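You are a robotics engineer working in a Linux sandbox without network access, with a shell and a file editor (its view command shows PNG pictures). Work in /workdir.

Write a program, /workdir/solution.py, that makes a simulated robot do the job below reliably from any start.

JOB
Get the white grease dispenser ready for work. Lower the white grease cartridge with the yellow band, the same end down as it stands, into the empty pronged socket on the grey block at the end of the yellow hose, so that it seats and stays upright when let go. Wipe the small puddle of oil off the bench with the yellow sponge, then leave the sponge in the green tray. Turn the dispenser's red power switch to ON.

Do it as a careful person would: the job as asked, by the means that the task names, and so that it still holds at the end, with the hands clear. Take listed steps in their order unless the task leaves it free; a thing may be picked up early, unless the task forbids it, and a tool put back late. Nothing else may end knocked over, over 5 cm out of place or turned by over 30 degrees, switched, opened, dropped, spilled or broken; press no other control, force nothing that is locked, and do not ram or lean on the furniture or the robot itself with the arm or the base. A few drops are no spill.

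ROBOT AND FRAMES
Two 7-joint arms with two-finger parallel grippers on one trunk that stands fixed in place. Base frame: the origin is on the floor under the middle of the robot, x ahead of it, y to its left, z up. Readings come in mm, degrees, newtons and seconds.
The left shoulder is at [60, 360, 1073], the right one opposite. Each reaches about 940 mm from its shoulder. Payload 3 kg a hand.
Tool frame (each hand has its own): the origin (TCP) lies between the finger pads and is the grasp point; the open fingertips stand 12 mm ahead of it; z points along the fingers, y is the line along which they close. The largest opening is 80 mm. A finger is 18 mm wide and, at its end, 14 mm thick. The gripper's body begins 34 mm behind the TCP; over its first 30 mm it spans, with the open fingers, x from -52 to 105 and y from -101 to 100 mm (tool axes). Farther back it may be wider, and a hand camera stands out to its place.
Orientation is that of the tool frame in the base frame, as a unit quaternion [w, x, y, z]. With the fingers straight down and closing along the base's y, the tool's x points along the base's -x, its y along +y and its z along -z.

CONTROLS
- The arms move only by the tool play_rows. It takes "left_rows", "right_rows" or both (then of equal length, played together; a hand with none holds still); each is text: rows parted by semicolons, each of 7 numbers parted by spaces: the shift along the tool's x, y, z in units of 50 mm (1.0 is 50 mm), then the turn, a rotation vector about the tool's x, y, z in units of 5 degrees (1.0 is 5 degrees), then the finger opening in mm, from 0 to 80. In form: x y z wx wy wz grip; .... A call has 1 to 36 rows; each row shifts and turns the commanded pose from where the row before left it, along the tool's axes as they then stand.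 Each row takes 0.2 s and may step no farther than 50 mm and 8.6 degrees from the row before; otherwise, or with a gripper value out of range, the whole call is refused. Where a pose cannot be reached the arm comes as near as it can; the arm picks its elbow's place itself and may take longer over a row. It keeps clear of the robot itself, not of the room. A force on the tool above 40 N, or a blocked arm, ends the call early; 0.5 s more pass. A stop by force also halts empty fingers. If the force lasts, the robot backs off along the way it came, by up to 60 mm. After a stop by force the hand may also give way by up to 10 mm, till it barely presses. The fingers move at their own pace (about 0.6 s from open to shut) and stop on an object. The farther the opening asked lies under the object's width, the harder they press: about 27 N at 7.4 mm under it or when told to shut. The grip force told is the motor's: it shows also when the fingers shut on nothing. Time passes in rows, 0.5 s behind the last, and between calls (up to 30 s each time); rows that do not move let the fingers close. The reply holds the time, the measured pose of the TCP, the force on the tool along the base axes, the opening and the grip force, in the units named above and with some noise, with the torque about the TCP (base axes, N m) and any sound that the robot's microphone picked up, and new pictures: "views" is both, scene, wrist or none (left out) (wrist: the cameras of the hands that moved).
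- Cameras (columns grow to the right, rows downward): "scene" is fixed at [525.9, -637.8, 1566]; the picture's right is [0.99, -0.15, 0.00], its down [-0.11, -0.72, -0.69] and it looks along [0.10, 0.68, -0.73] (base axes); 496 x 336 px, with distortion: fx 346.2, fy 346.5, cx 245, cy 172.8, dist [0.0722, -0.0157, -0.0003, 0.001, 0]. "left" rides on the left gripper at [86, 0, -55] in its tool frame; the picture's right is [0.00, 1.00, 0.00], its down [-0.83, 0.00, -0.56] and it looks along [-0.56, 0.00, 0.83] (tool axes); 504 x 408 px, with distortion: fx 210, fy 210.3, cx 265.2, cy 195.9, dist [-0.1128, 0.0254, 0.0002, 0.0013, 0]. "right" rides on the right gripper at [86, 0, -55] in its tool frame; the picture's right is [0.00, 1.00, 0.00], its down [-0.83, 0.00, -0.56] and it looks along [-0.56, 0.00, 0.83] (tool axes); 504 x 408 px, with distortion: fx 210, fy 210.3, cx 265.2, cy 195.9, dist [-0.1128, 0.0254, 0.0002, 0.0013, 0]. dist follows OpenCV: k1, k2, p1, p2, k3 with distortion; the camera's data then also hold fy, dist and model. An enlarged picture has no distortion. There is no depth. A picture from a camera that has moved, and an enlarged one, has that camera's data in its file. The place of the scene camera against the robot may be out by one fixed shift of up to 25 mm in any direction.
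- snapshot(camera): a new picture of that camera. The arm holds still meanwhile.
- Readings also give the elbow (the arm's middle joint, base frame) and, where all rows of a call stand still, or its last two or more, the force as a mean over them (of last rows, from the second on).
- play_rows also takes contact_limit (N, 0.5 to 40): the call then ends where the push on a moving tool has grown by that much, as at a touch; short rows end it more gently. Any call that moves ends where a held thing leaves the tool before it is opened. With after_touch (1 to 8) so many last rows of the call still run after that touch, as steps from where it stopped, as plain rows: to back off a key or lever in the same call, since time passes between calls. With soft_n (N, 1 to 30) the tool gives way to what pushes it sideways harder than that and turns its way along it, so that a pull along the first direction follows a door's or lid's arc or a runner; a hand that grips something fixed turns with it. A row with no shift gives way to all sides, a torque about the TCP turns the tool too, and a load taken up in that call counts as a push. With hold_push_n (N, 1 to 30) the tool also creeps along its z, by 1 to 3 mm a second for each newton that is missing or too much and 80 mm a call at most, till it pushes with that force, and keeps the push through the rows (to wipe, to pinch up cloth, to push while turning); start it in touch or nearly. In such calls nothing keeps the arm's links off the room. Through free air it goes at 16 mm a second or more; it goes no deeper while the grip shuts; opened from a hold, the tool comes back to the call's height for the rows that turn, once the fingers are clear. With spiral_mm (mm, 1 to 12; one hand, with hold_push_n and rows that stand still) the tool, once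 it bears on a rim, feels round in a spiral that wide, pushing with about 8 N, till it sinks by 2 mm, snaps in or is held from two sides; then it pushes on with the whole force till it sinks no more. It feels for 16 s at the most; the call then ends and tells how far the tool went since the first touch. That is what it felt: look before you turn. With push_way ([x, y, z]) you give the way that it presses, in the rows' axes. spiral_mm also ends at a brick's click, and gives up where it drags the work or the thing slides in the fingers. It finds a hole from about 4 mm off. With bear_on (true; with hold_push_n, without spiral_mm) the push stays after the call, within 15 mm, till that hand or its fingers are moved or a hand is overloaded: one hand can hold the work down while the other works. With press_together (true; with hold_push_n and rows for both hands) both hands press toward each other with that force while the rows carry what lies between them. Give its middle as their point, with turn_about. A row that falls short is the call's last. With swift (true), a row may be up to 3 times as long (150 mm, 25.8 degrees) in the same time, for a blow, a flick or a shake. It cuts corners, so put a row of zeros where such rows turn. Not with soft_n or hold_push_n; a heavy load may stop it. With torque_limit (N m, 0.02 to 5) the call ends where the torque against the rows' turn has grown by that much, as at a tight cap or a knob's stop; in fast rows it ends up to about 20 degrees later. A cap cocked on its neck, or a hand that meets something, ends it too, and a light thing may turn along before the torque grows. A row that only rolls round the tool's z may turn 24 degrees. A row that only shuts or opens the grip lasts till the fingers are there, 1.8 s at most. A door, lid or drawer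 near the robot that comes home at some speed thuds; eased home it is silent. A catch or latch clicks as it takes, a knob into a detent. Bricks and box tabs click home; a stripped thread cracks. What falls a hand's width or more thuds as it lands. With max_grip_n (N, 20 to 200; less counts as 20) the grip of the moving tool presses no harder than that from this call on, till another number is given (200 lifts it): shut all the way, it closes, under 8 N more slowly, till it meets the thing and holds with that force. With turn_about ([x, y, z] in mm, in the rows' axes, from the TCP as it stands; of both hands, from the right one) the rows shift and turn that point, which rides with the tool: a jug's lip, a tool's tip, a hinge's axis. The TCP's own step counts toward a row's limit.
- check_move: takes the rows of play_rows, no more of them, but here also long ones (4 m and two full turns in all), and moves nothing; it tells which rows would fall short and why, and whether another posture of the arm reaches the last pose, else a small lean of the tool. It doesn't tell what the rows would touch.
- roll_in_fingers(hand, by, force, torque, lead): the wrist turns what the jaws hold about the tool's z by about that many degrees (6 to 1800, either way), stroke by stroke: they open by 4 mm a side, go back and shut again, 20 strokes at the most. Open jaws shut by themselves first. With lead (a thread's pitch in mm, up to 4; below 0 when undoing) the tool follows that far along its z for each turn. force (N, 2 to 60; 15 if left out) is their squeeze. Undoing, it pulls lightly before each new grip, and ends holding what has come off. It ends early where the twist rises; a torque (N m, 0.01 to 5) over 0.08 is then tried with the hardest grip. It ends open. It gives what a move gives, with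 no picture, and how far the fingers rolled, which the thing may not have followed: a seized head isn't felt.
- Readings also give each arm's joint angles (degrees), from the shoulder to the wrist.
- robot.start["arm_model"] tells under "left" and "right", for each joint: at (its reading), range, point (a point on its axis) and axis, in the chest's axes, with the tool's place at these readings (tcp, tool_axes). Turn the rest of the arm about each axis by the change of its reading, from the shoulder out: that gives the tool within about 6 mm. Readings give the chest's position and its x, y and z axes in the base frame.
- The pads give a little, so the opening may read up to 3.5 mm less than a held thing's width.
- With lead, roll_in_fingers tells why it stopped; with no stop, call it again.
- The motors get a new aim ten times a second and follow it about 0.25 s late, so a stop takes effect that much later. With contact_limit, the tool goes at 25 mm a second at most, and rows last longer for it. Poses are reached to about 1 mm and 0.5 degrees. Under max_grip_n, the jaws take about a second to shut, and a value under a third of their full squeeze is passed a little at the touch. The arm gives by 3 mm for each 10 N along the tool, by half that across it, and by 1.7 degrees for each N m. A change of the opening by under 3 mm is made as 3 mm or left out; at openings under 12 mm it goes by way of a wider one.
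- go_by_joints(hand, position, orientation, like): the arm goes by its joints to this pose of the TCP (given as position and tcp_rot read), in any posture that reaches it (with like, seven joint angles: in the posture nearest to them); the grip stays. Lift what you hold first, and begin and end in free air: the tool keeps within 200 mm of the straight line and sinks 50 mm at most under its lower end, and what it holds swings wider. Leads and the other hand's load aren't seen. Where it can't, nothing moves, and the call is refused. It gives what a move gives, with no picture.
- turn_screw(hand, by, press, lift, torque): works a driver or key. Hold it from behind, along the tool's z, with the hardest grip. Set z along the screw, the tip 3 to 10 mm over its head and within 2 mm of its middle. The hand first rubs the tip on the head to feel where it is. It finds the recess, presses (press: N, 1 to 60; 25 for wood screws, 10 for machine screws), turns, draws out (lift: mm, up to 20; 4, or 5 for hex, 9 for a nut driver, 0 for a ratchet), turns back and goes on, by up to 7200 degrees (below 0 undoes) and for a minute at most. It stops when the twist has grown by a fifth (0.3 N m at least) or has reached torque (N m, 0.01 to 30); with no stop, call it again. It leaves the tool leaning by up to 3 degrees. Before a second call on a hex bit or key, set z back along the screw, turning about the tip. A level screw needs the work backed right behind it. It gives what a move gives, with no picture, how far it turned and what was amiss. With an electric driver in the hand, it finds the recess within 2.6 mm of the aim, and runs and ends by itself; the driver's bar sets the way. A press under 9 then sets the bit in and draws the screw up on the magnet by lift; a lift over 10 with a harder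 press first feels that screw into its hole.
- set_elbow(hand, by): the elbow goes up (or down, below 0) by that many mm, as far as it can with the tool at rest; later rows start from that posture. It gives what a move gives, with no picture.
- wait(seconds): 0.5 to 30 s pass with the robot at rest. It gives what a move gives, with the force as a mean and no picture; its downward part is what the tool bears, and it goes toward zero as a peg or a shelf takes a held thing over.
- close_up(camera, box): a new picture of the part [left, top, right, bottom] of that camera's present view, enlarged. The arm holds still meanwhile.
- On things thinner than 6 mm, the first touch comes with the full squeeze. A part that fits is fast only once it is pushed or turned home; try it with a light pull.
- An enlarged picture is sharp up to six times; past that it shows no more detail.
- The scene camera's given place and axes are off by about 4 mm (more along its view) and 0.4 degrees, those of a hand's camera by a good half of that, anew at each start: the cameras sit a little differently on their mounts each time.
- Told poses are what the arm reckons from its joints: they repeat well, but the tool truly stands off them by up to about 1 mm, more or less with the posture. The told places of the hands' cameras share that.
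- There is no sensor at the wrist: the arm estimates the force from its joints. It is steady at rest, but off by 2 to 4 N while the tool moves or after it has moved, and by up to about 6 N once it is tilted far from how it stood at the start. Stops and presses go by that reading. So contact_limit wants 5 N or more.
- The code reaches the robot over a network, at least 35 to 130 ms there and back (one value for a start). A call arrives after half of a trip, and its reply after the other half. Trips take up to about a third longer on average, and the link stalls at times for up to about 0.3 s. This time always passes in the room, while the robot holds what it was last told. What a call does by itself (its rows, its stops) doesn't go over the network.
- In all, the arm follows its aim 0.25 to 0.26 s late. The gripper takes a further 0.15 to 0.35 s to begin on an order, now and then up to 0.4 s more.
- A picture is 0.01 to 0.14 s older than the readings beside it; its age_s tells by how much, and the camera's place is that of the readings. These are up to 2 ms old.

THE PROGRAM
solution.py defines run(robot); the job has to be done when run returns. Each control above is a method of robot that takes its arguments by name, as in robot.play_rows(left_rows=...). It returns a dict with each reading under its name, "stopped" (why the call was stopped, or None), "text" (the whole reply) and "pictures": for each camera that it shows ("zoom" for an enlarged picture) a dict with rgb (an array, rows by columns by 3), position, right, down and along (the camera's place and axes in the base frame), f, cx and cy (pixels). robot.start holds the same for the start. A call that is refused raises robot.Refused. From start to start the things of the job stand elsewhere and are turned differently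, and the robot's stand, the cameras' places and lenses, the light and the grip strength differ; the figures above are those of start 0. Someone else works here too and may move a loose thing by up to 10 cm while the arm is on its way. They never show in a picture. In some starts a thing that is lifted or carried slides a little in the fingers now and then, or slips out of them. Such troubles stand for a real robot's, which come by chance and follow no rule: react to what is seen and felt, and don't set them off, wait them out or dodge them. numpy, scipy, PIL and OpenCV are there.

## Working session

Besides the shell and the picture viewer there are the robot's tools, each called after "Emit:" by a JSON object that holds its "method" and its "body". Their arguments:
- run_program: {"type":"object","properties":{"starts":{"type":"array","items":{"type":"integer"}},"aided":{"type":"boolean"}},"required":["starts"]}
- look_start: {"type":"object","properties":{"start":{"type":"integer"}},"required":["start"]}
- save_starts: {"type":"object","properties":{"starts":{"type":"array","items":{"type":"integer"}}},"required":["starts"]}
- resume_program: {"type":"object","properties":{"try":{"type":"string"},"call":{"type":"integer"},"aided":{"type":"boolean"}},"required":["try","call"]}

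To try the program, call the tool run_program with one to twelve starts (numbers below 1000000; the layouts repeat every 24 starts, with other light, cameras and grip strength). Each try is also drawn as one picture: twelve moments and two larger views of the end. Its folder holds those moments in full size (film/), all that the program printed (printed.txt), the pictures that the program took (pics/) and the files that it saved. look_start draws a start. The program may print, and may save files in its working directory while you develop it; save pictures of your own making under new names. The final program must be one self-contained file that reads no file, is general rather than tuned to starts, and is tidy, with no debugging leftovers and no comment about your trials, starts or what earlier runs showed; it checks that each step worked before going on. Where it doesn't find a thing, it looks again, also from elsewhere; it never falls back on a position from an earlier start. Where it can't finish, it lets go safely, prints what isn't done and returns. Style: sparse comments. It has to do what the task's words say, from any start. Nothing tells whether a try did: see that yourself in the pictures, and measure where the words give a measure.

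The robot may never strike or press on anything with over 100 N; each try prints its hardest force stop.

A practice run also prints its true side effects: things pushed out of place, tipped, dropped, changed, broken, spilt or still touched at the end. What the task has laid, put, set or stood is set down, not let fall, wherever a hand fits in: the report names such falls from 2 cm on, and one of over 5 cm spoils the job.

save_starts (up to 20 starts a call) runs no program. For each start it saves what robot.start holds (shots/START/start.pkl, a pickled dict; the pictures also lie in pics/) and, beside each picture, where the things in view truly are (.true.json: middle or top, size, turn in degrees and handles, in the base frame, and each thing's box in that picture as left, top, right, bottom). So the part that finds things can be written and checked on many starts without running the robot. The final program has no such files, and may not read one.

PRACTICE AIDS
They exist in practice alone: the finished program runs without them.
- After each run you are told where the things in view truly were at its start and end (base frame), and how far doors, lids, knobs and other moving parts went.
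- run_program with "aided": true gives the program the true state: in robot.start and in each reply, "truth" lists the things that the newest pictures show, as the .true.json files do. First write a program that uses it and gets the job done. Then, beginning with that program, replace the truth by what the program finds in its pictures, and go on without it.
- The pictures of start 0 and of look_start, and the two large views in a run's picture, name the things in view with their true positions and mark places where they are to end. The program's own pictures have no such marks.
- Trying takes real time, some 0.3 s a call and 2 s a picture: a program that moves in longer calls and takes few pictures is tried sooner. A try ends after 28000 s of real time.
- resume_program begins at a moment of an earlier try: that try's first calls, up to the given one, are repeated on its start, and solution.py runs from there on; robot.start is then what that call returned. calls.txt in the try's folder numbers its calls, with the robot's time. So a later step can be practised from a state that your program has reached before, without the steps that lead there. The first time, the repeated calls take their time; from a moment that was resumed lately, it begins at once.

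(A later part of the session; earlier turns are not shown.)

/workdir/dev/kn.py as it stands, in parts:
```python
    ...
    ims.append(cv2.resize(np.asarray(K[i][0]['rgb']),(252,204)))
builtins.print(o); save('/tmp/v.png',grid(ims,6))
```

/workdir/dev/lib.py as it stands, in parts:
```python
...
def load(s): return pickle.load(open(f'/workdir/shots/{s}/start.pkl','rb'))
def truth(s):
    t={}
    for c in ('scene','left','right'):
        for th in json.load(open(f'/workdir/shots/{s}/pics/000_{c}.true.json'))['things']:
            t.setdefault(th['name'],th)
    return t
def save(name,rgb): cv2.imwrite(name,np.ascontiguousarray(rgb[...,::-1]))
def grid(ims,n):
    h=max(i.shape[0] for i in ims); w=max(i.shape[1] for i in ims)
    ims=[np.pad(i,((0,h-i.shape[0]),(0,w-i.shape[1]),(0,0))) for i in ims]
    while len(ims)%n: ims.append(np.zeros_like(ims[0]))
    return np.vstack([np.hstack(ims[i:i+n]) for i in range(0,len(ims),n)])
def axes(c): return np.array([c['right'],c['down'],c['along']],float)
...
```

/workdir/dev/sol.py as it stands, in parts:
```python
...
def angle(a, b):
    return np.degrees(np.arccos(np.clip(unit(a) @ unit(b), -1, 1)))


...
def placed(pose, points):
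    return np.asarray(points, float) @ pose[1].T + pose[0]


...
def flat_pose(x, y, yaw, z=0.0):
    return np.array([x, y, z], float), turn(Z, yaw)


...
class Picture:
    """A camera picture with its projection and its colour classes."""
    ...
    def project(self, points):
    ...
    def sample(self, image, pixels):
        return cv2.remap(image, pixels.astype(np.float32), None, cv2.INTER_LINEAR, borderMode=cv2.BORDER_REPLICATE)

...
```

Emit:
{"method": "run_program", "body": {"starts": [212,213,214,215,216,217,218,219,220,221,222,223]}}

```text
start 212: the program ran to its end; ended at 200 s after 111 calls; force stops 0; side effects: none; picture: runs/029_start212/film.png
truly, at the start (base frame, mm): grease cartridge middle [776.0, 401.0, 882.0], turned 106.0 degrees; cartridge socket top [890.0, 115.0, 860.0], turned -90.0 degrees; sponge middle [670.0, 230.0, 835.0]; parts tray middle [695.0, -246.0, 845.0], turned 118.0 degrees; grease dispenser power switch middle [795.0, -206.0, 905.0], turned to 0.0 degrees (shut 0.0, open 90.0); grease dispenser dose button middle [801.0, -294.0, 905.0], slid to -0.0 (shut 0.0, open 2.0); grease dispenser grease nozzle middle [890.0, -30.0, 1025.0], slid to -0.0 (shut 0.0, open 77.0); coil bench right drawer middle [709.0, -170.0, 721.0], slid to 0.0 (shut 0.0, open 336.0)
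truly, at the end (base frame, mm): grease cartridge middle [890.0, 116.0, 922.0], turned 56.0 degrees; cartridge socket top [890.0, 115.0, 860.0], turned -90.0 degrees; sponge middle [694.0, -246.0, 840.0]; parts tray middle [695.0, -246.0, 845.0], turned 118.0 degrees; grease dispenser power switch middle [795.0, -206.0, 905.0], turned to 90.0 degrees (shut 0.0, open 90.0)
truly, parts that move: grease dispenser power switch turns from 0 (shut) to 90 (open) degrees: 0 at the start, 0 to 90 on the way, 90 at the end; grease dispenser dose button slides from 0 (shut) to 2 (open) mm: -0 at the start, -0 to -0 on the way, -0 at the end; grease dispenser grease nozzle slides from 0 (shut) to 77 (open) mm: -0 at the start, -0 to -0 on the way, -0 at the end; coil bench right drawer slides from 0 (shut) to 336 (open) mm: 0 at the start, 0 to 0 on the way, 0 at the end; solder pot power switch turns from 0 (shut) to 90 (open) degrees: 0 at the start, 0 to 0 on the way, 0 at the end; staking press left button slides from 0 (shut) to 2 (open) mm: -0 at the start, -0 to -0 on the way, -0 at the end
Done.

start 213: the program ran to its end; ended at 171 s after 99 calls; force stops 0; side effects: none; picture: runs/029_start213/film.png
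truly, at the start (base frame, mm): grease cartridge middle [935.0, 377.0, 882.0], turned 153.0 degrees; cartridge socket top [890.0, 115.0, 860.0], turned -90.0 degrees; sponge middle [670.0, 230.0, 835.0]; parts tray middle [656.0, -100.0, 845.0], turned -8.0 degrees; grease dispenser power switch middle [795.0, -206.0, 905.0], turned to 0.0 degrees (shut 0.0, open 90.0); grease dispenser dose button middle [801.0, -294.0, 905.0], slid to -0.0 (shut 0.0, open 2.0); grease dispenser grease nozzle middle [890.0, -30.0, 1025.0], slid to -0.0 (shut 0.0, open 77.0); solder pot power switch middle [795.0, 520.0, 905.0], turned to 0.0 degrees (shut 0.0, open 90.0)
truly, at the end (base frame, mm): grease cartridge middle [891.0, 112.0, 922.0], turned 82.0 degrees; cartridge socket top [890.0, 115.0, 860.0], turned -90.0 degrees; sponge middle [659.0, -96.0, 840.0]; parts tray middle [656.0, -100.0, 845.0], turned -8.0 degrees; grease dispenser power switch middle [795.0, -206.0, 905.0], turned to 90.0 degrees (shut 0.0, open 90.0)
truly, parts that move: grease dispenser power switch turns from 0 (shut) to 90 (open) degrees: 0 at the start, 0 to 90 on the way, 90 at the end; grease dispenser dose button slides from 0 (shut) to 2 (open) mm: -0 at the start, -0 to -0 on the way, -0 at the end; grease dispenser grease nozzle slides from 0 (shut) to 77 (open) mm: -0 at the start, -0 to -0 on the way, -0 at the end; solder pot power switch turns from 0 (shut) to 90 (open) degrees: 0 at the start, 0 to 0 on the way, 0 at the end; coil bench right drawer slides from 0 (shut) to 336 (open) mm: 0 at the start, 0 to 0 on the way, 0 at the end
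Done.

start 214: the program ran to its end; ended at 206 s after 114 calls; force stops 0; side effects: none; picture: runs/029_start214/film.png
truly, at the start (base frame, mm): grease cartridge middle [655.0, 263.0, 882.0], turned -64.0 degrees; cartridge socket top [890.0, 65.0, 860.0], turned -90.0 degrees; sponge middle [670.0, 180.0, 835.0]; parts tray middle [692.0, -264.0, 845.0], turned 122.0 degrees; grease dispenser power switch middle [795.0, -256.0, 905.0], turned to 0.0 degrees (shut 0.0, open 90.0); grease dispenser dose button middle [801.0, -344.0, 905.0], slid to -0.0 (shut 0.0, open 2.0)
truly, at the end (base frame, mm): grease cartridge middle [889.0, 65.0, 922.0], turned -84.0 degrees; cartridge socket top [890.0, 65.0, 860.0], turned -90.0 degrees; sponge middle [691.0, -263.0, 840.0]; parts tray middle [692.0, -264.0, 845.0], turned 122.0 degrees; grease dispenser power switch middle [795.0, -256.0, 905.0], turned to 90.0 degrees (shut 0.0, open 90.0)
truly, parts that move: grease dispenser power switch turns from 0 (shut) to 90 (open) degrees: 0 at the start, 0 to 90 on the way, 90 at the end; grease dispenser dose button slides from 0 (shut) to 2 (open) mm: -0 at the start, -0 to -0 on the way, -0 at the end; solder pot power switch turns from 0 (shut) to 90 (open) degrees: 0 at the start, 0 to 0 on the way, 0 at the end; grease dispenser grease nozzle slides from 0 (shut) to 77 (open) mm: -0 at the start, -0 to -0 on the way, -0 at the end; coil bench right drawer slides from 0 (shut) to 336 (open) mm: 0 at the start, 0 to 0 on the way, 0 at the end
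Done.

start 215: the program ran to its end; ended at 162 s after 96 calls; force stops 0; side effects: none; picture: runs/029_start215/film.png
truly, at the start (base frame, mm): grease cartridge middle [758.0, 123.0, 882.0], turned -139.0 degrees; cartridge socket top [890.0, 15.0, 860.0], turned -90.0 degrees; sponge middle [670.0, 130.0, 835.0]; parts tray middle [701.0, -267.0, 845.0], turned -91.0 degrees; grease dispenser power switch middle [795.0, -306.0, 905.0], turned to 0.0 degrees (shut 0.0, open 90.0); solder pot power switch middle [795.0, 420.0, 905.0], turned to 0.0 degrees (shut 0.0, open 90.0); grease dispenser dose button middle [801.0, -394.0, 905.0], slid to -0.0 (shut 0.0, open 2.0); grease dispenser grease nozzle middle [890.0, -130.0, 1025.0], slid to -0.0 (shut 0.0, open 77.0)
truly, at the end (base frame, mm): grease cartridge middle [887.0, 17.0, 922.0], turned -149.0 degrees; cartridge socket top [890.0, 15.0, 860.0], turned -90.0 degrees; sponge middle [700.0, -270.0, 840.0]; parts tray middle [701.0, -267.0, 845.0], turned -91.0 degrees; grease dispenser power switch middle [795.0, -306.0, 905.0], turned to 89.7 degrees (shut 0.0, open 90.0)
truly, parts that move: grease dispenser power switch turns from 0 (shut) to 90 (open) degrees: 0 at the start, 0 to 89.7 on the way, 89.7 at the end; solder pot power switch turns from 0 (shut) to 90 (open) degrees: 0 at the start, 0 to 0 on the way, 0 at the end; grease dispenser dose button slides from 0 (shut) to 2 (open) mm: -0 at the start, -0 to -0 on the way, -0 at the end; grease dispenser grease nozzle slides from 0 (shut) to 77 (open) mm: -0 at the start, -0 to -0 on the way, -0 at the end; coil bench right drawer slides from 0 (shut) to 336 (open) mm: 0 at the start, 0 to 0 on the way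, 0 at the end
Done.

start 216: the program ran to its end; ended at 188 s after 111 calls; force stops 0; side effects: none; picture: runs/029_start216/film.png
truly, at the start (base frame, mm): grease cartridge middle [803.0, 225.0, 882.0], turned -93.0 degrees; cartridge socket top [890.0, 115.0, 860.0], turned -90.0 degrees; sponge middle [670.0, 230.0, 835.0]; parts tray middle [660.0, -268.0, 845.0], turned 49.0 degrees; grease dispenser power switch middle [795.0, -206.0, 905.0], turned to 0.0 degrees (shut 0.0, open 90.0); grease dispenser dose button middle [801.0, -294.0, 905.0], slid to -0.0 (shut 0.0, open 2.0); grease dispenser grease nozzle middle [890.0, -30.0, 1025.0], slid to -0.0 (shut 0.0, open 77.0); solder pot power switch middle [795.0, 520.0, 905.0], turned to 0.0 degrees (shut 0.0, open 90.0); coil bench right drawer middle [709.0, -170.0, 721.0], slid to 0.0 (shut 0.0, open 336.0)
truly, at the end (base frame, mm): grease cartridge middle [888.0, 115.0, 922.0], turned -113.0 degrees; cartridge socket top [890.0, 115.0, 860.0], turned -90.0 degrees; sponge middle [660.0, -269.0, 840.0]; parts tray middle [660.0, -268.0, 845.0], turned 49.0 degrees; grease dispenser power switch middle [795.0, -206.0, 905.0], turned to 90.0 degrees (shut 0.0, open 90.0)
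truly, parts that move: grease dispenser power switch turns from 0 (shut) to 90 (open) degrees: 0 at the start, 0 to 90 on the way, 90 at the end; grease dispenser dose button slides from 0 (shut) to 2 (open) mm: -0 at the start, -0 to -0 on the way, -0 at the end; grease dispenser grease nozzle slides from 0 (shut) to 77 (open) mm: -0 at the start, -0 to -0 on the way, -0 at the end; solder pot power switch turns from 0 (shut) to 90 (open) degrees: 0 at the start, 0 to 0 on the way, 0 at the end; coil bench right drawer slides from 0 (shut) to 336 (open) mm: 0 at the start, 0 to 0 on the way, 0 at the end; staking press left button slides from 0 (shut) to 2 (open) mm: -0 at the start, -0 to -0 on the way, -0 at the end
Done.

start 217: the program ran to its end; ended at 167 s after 94 calls; force stops 0; side effects: none; picture: runs/029_start217/film.png
truly, at the start (base frame, mm): grease cartridge middle [367.0, 921.0, 882.0], turned -28.0 degrees; cartridge socket top [548.0, 711.0, 860.0], turned -45.0 degrees; sponge middle [311.0, 637.0, 835.0]; parts tray middle [648.0, 295.0, 845.0], turned 163.0 degrees; grease dispenser power switch middle [708.0, 417.0, 905.0], turned to 0.0 degrees (shut 0.0, open 90.0); grease dispenser grease nozzle middle [651.0, 608.0, 1025.0], slid to -0.0 (shut 0.0, open 77.0)
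truly, at the end (base frame, mm): grease cartridge middle [546.0, 710.0, 922.0], turned -148.0 degrees; cartridge socket top [548.0, 711.0, 860.0], turned -45.0 degrees; sponge middle [649.0, 295.0, 840.0]; parts tray middle [648.0, 295.0, 845.0], turned 163.0 degrees; grease dispenser power switch middle [708.0, 417.0, 905.0], turned to 90.0 degrees (shut 0.0, open 90.0); grease dispenser grease nozzle middle [651.0, 608.0, 1025.0], slid to -0.0 (shut 0.0, open 77.0)
truly, parts that move: grease dispenser power switch turns from 0 (shut) to 90 (open) degrees: 0 at the start, 0 to 90 on the way, 90 at the end; grease dispenser grease nozzle slides from 0 (shut) to 77 (open) mm: -0 at the start, -0 to -0 on the way, -0 at the end; solder pot power switch turns from 0 (shut) to 90 (open) degrees: 0 at the start, 0 to 0 on the way, 0 at the end; coil bench right drawer slides from 0 (shut) to 336 (open) mm: 0 at the start, 0 to 0 on the way, 0 at the end; grease dispenser dose button slides from 0 (shut) to 2 (open) mm: -0 at the start, -0 to -0 on the way, -0 at the end; staking press left button slides from 0 (shut) to 2 (open) mm: -0 at the start, -0 to -0 on the way, -0 at the end
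Done.

start 218: the program ran to its end; ended at 189 s after 112 calls; force stops 0; side effects: none; picture: runs/029_start218/film.png
truly, at the start (base frame, mm): grease cartridge middle [824.0, 311.0, 882.0], turned 130.0 degrees; cartridge socket top [940.0, 65.0, 860.0], turned -90.0 degrees; sponge middle [720.0, 180.0, 835.0]; parts tray middle [731.0, -214.0, 845.0], turned 59.0 degrees; grease dispenser power switch middle [845.0, -256.0, 905.0], turned to 0.0 degrees (shut 0.0, open 90.0)
truly, at the end (base frame, mm): grease cartridge middle [940.0, 65.0, 922.0], turned 100.0 degrees; cartridge socket top [940.0, 65.0, 860.0], turned -90.0 degrees; sponge middle [731.0, -214.0, 840.0]; parts tray middle [731.0, -214.0, 845.0], turned 59.0 degrees; grease dispenser power switch middle [845.0, -256.0, 905.0], turned to 90.0 degrees (shut 0.0, open 90.0)
truly, parts that move: grease dispenser power switch turns from 0 (shut) to 90 (open) degrees: 0 at the start, 0 to 90 on the way, 90 at the end; solder pot power switch turns from 0 (shut) to 90 (open) degrees: 0 at the start, 0 to 0 on the way, 0 at the end; grease dispenser grease nozzle slides from 0 (shut) to 77 (open) mm: -0 at the start, -0 to -0 on the way, -0 at the end; coil bench right drawer slides from 0 (shut) to 336 (open) mm: 0 at the start, 0 to 0 on the way, 0 at the end; grease dispenser dose button slides from 0 (shut) to 2 (open) mm: -0 at the start, -0 to -0 on the way, -0 at the end; staking press left button slides from 0 (shut) to 2 (open) mm: -0 at the start, -0 to -0 on the way, -0 at the end
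Done.

start 219: the program ran to its end; ended at 173 s after 97 calls; force stops 0; side effects: none; picture: runs/029_start219/film.png
truly, at the start (base frame, mm): grease cartridge middle [735.0, 197.0, 882.0], turned -66.0 degrees; cartridge socket top [890.0, 15.0, 860.0], turned -90.0 degrees; sponge middle [670.0, 130.0, 835.0]; parts tray middle [662.0, -381.0, 845.0], turned 71.0 degrees; grease dispenser power switch middle [795.0, -306.0, 905.0], turned to 0.0 degrees (shut 0.0, open 90.0); grease dispenser dose button middle [801.0, -394.0, 905.0], slid to -0.0 (shut 0.0, open 2.0); grease dispenser grease nozzle middle [890.0, -130.0, 1025.0], slid to -0.0 (shut 0.0, open 77.0); coil bench right drawer middle [709.0, -270.0, 721.0], slid to 0.0 (shut 0.0, open 336.0); solder pot power switch middle [795.0, 420.0, 905.0], turned to 0.0 degrees (shut 0.0, open 90.0)
truly, at the end (base frame, mm): grease cartridge middle [891.0, 18.0, 922.0], turned -86.0 degrees; cartridge socket top [890.0, 15.0, 860.0], turned -90.0 degrees; sponge middle [660.0, -383.0, 840.0]; parts tray middle [662.0, -381.0, 845.0], turned 71.0 degrees; grease dispenser power switch middle [795.0, -306.0, 905.0], turned to 90.0 degrees (shut 0.0, open 90.0)
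truly, parts that move: grease dispenser power switch turns from 0 (shut) to 90 (open) degrees: 0 at the start, 0 to 90 on the way, 90 at the end; grease dispenser dose button slides from 0 (shut) to 2 (open) mm: -0 at the start, -0 to -0 on the way, -0 at the end; grease dispenser grease nozzle slides from 0 (shut) to 77 (open) mm: -0 at the start, -0 to -0 on the way, -0 at the end; coil bench right drawer slides from 0 (shut) to 336 (open) mm: 0 at the start, 0 to 0 on the way, 0 at the end; solder pot power switch turns from 0 (shut) to 90 (open) degrees: 0 at the start, 0 to 0 on the way, 0 at the end; staking press left button slides from 0 (shut) to 2 (open) mm: -0 at the start, -0 to -0 on the way, -0 at the end
Done.

start 220: the program ran to its end; ended at 198 s after 112 calls; force stops 0; side effects: none; picture: runs/029_start220/film.png
truly, at the start (base frame, mm): grease cartridge middle [842.0, 345.0, 882.0], turned 125.0 degrees; cartridge socket top [890.0, 115.0, 860.0], turned -90.0 degrees; sponge middle [670.0, 230.0, 835.0]; parts tray middle [668.0, -250.0, 845.0], turned 87.0 degrees; grease dispenser power switch middle [795.0, -206.0, 905.0], turned to 0.0 degrees (shut 0.0, open 90.0); grease dispenser dose button middle [801.0, -294.0, 905.0], slid to -0.0 (shut 0.0, open 2.0); crimped cable lead middle [670.0, 767.0, 827.0], turned -90.0 degrees
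truly, at the end (base frame, mm): grease cartridge middle [891.0, 119.0, 922.0], turned 56.0 degrees; cartridge socket top [890.0, 115.0, 860.0], turned -90.0 degrees; sponge middle [667.0, -252.0, 840.0]; parts tray middle [668.0, -250.0, 845.0], turned 87.0 degrees; grease dispenser power switch middle [795.0, -206.0, 905.0], turned to 90.0 degrees (shut 0.0, open 90.0)
truly, parts that move: grease dispenser power switch turns from 0 (shut) to 90 (open) degrees: 0 at the start, 0 to 90 on the way, 90 at the end; grease dispenser dose button slides from 0 (shut) to 2 (open) mm: -0 at the start, -0 to -0 on the way, -0 at the end; solder pot power switch turns from 0 (shut) to 90 (open) degrees: 0 at the start, 0 to 0 on the way, 0 at the end; grease dispenser grease nozzle slides from 0 (shut) to 77 (open) mm: -0 at the start, -0 to -0 on the way, -0 at the end; coil bench right drawer slides from 0 (shut) to 336 (open) mm: 0 at the start, 0 to 0 on the way, 0 at the end; staking press left button slides from 0 (shut) to 2 (open) mm: -0 at the start, -0 to -0 on the way, -0 at the end
Done.

start 221: the program ran to its end; ended at 190 s after 116 calls; force stops 0; side effects: none; picture: runs/029_start221/film.png
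truly, at the start (base frame, mm): grease cartridge middle [905.0, 273.0, 882.0], turned -135.0 degrees; cartridge socket top [890.0, 65.0, 860.0], turned -90.0 degrees; sponge middle [670.0, 180.0, 835.0]; parts tray middle [692.0, -271.0, 845.0], turned -178.0 degrees; grease dispenser power switch middle [795.0, -256.0, 905.0], turned to 0.0 degrees (shut 0.0, open 90.0); solder pot power switch middle [795.0, 470.0, 905.0], turned to 0.0 degrees (shut 0.0, open 90.0); grease dispenser dose button middle [801.0, -344.0, 905.0], slid to -0.0 (shut 0.0, open 2.0); grease dispenser grease nozzle middle [890.0, -80.0, 1025.0], slid to -0.0 (shut 0.0, open 77.0)
truly, at the end (base frame, mm): grease cartridge middle [890.0, 66.0, 922.0], turned 165.0 degrees; cartridge socket top [890.0, 65.0, 860.0], turned -90.0 degrees; sponge middle [693.0, -272.0, 840.0]; parts tray middle [692.0, -271.0, 845.0], turned -178.0 degrees; grease dispenser power switch middle [795.0, -256.0, 905.0], turned to 90.0 degrees (shut 0.0, open 90.0)
truly, parts that move: grease dispenser power switch turns from 0 (shut) to 90 (open) degrees: 0 at the start, 0 to 90 on the way, 90 at the end; solder pot power switch turns from 0 (shut) to 90 (open) degrees: 0 at the start, 0 to 0 on the way, 0 at the end; grease dispenser dose button slides from 0 (shut) to 2 (open) mm: -0 at the start, -0 to -0 on the way, -0 at the end; grease dispenser grease nozzle slides from 0 (shut) to 77 (open) mm: -0 at the start, -0 to -0 on the way, -0 at the end; coil bench right drawer slides from 0 (shut) to 336 (open) mm: 0 at the start, 0 to 0 on the way, 0 at the end
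Done.

start 222: the program ran to its end; ended at 188 s after 110 calls; force stops 0; side effects: none; picture: runs/029_start222/film.png
truly, at the start (base frame, mm): grease cartridge middle [773.0, 266.0, 882.0], turned 91.0 degrees; cartridge socket top [890.0, 15.0, 860.0], turned -90.0 degrees; sponge middle [670.0, 130.0, 835.0]; parts tray middle [635.0, -239.0, 845.0], turned -94.0 degrees; grease dispenser power switch middle [795.0, -306.0, 905.0], turned to 0.0 degrees (shut 0.0, open 90.0); grease dispenser dose button middle [801.0, -394.0, 905.0], slid to -0.0 (shut 0.0, open 2.0); solder pot power switch middle [795.0, 420.0, 905.0], turned to 0.0 degrees (shut 0.0, open 90.0); grease dispenser grease nozzle middle [890.0, -130.0, 1025.0], slid to -0.0 (shut 0.0, open 77.0)
truly, at the end (base frame, mm): grease cartridge middle [890.0, 14.0, 922.0], turned 71.0 degrees; cartridge socket top [890.0, 15.0, 860.0], turned -90.0 degrees; sponge middle [636.0, -241.0, 840.0]; parts tray middle [635.0, -239.0, 845.0], turned -94.0 degrees; grease dispenser power switch middle [795.0, -306.0, 905.0], turned to 90.0 degrees (shut 0.0, open 90.0)
truly, parts that move: grease dispenser power switch turns from 0 (shut) to 90 (open) degrees: 0 at the start, 0 to 90 on the way, 90 at the end; grease dispenser dose button slides from 0 (shut) to 2 (open) mm: -0 at the start, -0 to -0 on the way, -0 at the end; solder pot power switch turns from 0 (shut) to 90 (open) degrees: 0 at the start, 0 to 0 on the way, 0 at the end; grease dispenser grease nozzle slides from 0 (shut) to 77 (open) mm: -0 at the start, -0 to -0 on the way, -0 at the end; coil bench right drawer slides from 0 (shut) to 336 (open) mm: 0 at the start, 0 to 0 on the way, 0 at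 the end; staking press left button slides from 0 (shut) to 2 (open) mm: -0 at the start, -0 to -0 on the way, -0 at the end
Done.

start 223: the program ran to its end; ended at 166 s after 100 calls; force stops 0; side effects: none; picture: runs/029_start223/film.png
truly, at the start (base frame, mm): grease cartridge middle [713.0, 316.0, 882.0], turned -22.0 degrees; cartridge socket top [890.0, 115.0, 860.0], turned -90.0 degrees; sponge middle [670.0, 230.0, 835.0]; parts tray middle [658.0, -61.0, 845.0], turned 23.0 degrees; grease dispenser power switch middle [795.0, -206.0, 905.0], turned to 0.0 degrees (shut 0.0, open 90.0); grease dispenser dose button middle [801.0, -294.0, 905.0], slid to -0.0 (shut 0.0, open 2.0); grease dispenser grease nozzle middle [890.0, -30.0, 1025.0], slid to -0.0 (shut 0.0, open 77.0); coil bench right drawer middle [709.0, -170.0, 721.0], slid to 0.0 (shut 0.0, open 336.0)
truly, at the end (base frame, mm): grease cartridge middle [890.0, 116.0, 922.0], turned -52.0 degrees; cartridge socket top [890.0, 115.0, 860.0], turned -90.0 degrees; sponge middle [659.0, -65.0, 840.0]; parts tray middle [658.0, -61.0, 845.0], turned 23.0 degrees; grease dispenser power switch middle [795.0, -206.0, 905.0], turned to 90.0 degrees (shut 0.0, open 90.0)
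truly, parts that move: grease dispenser power switch turns from 0 (shut) to 90 (open) degrees: 0 at the start, 0 to 90 on the way, 90 at the end; grease dispenser dose button slides from 0 (shut) to 2 (open) mm: -0 at the start, -0 to -0 on the way, -0 at the end; grease dispenser grease nozzle slides from 0 (shut) to 77 (open) mm: -0 at the start, -0 to -0 on the way, -0 at the end; coil bench right drawer slides from 0 (shut) to 336 (open) mm: 0 at the start, 0 to 0 on the way, 0 at the end; solder pot power switch turns from 0 (shut) to 90 (open) degrees: 0 at the start, 0 to 0 on the way, 0 at the end; staking press left button slides from 0 (shut) to 2 (open) mm: -0 at the start, -0 to -0 on the way, -0 at the end
Done.
```

```bash
cd /workdir/dev; md5sum /workdir/solution.py final.py ../runs/029_start212/solution.py; cat ../runs/029_start212/pics/001_left.json | head -c 700; echo; cat > oilv.py <<'E'
import sys,glob,json,numpy as np,cv2
from lib import *
from sol import *
ims=[]
for d in sorted(glob.glob(f'/workdir/runs/{int(sys.argv[1]):03d}_start*')):
    s=int(d.split('start')[1]); k=truth(s%24)['cartridge socket']; st=flat_pose(*k['top'][:2],k['yaw']+90)
    mid=placed(st,(-187,-7,820)); u,w=np.meshgrid(np.arange(-112,-262,-.75),np.arange(68,-82,-.75),indexing='ij')
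    pts=placed(st,np.stack([u,w,u*0+820],-1)); views=[]
    for f in sorted(glob.glob(d+'/pics/*_left.png')+glob.glob(d+'/pics/*_right.png')):
        j=json.load(open(f[:-4]+'.json')); j=j.get('camera',j) if isinstance(j.get('camera'),dict) else j
        j['rgb']=cv2.imread(f)[...,::-1]; pic=Picture(j)
        way=mid-pic.eye
        if np.linalg.norm(way)<400 and angle(way,pic.axes[2])<32:
            im=pic.sample(np.asarray(j['rgb'],np.float32),pic.project(pts))
            c=im[55:145,55:145]
            if ((c[...,0]/(c[...,1]+1)<0.85).mean()>0.97): views.append((int(f.split('/')[-1][:3]),im))
    pair=[]
    for n,im in (views[0],views[-1]):
        im=np.clip(im*(140/np.median(im[...,1])),0,255).astype(np.uint8); cv2.putText(im,f'{s} #{n}',(5,18),0,0.55,(255,0,255),2); pair.append(im)
    ims.append(np.hstack(pair))
save('/tmp/v.png',grid(ims,4))
E
python3 oilv.py 29
```

```text
c9b1ee9e8cfb3658d61b552c82c41a6f  /workdir/solution.py
c9b1ee9e8cfb3658d61b552c82c41a6f  final.py
c9b1ee9e8cfb3658d61b552c82c41a6f  ../runs/029_start212/solution.py
{"position": [421.7, 220.8, 1242.1], "right": [-0.0015, 1.0, -0.0003], "down": [0.8271, 0.0014, 0.562], "along": [0.562, 0.0006, -0.8271], "f": 210.0, "cx": 265.2, "cy": 195.9, "fy": 210.3, "dist": [-0.1128, 0.0254, 0.0002, 0.0013, 0], "model": "radial", "age_s": 0.036}
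```

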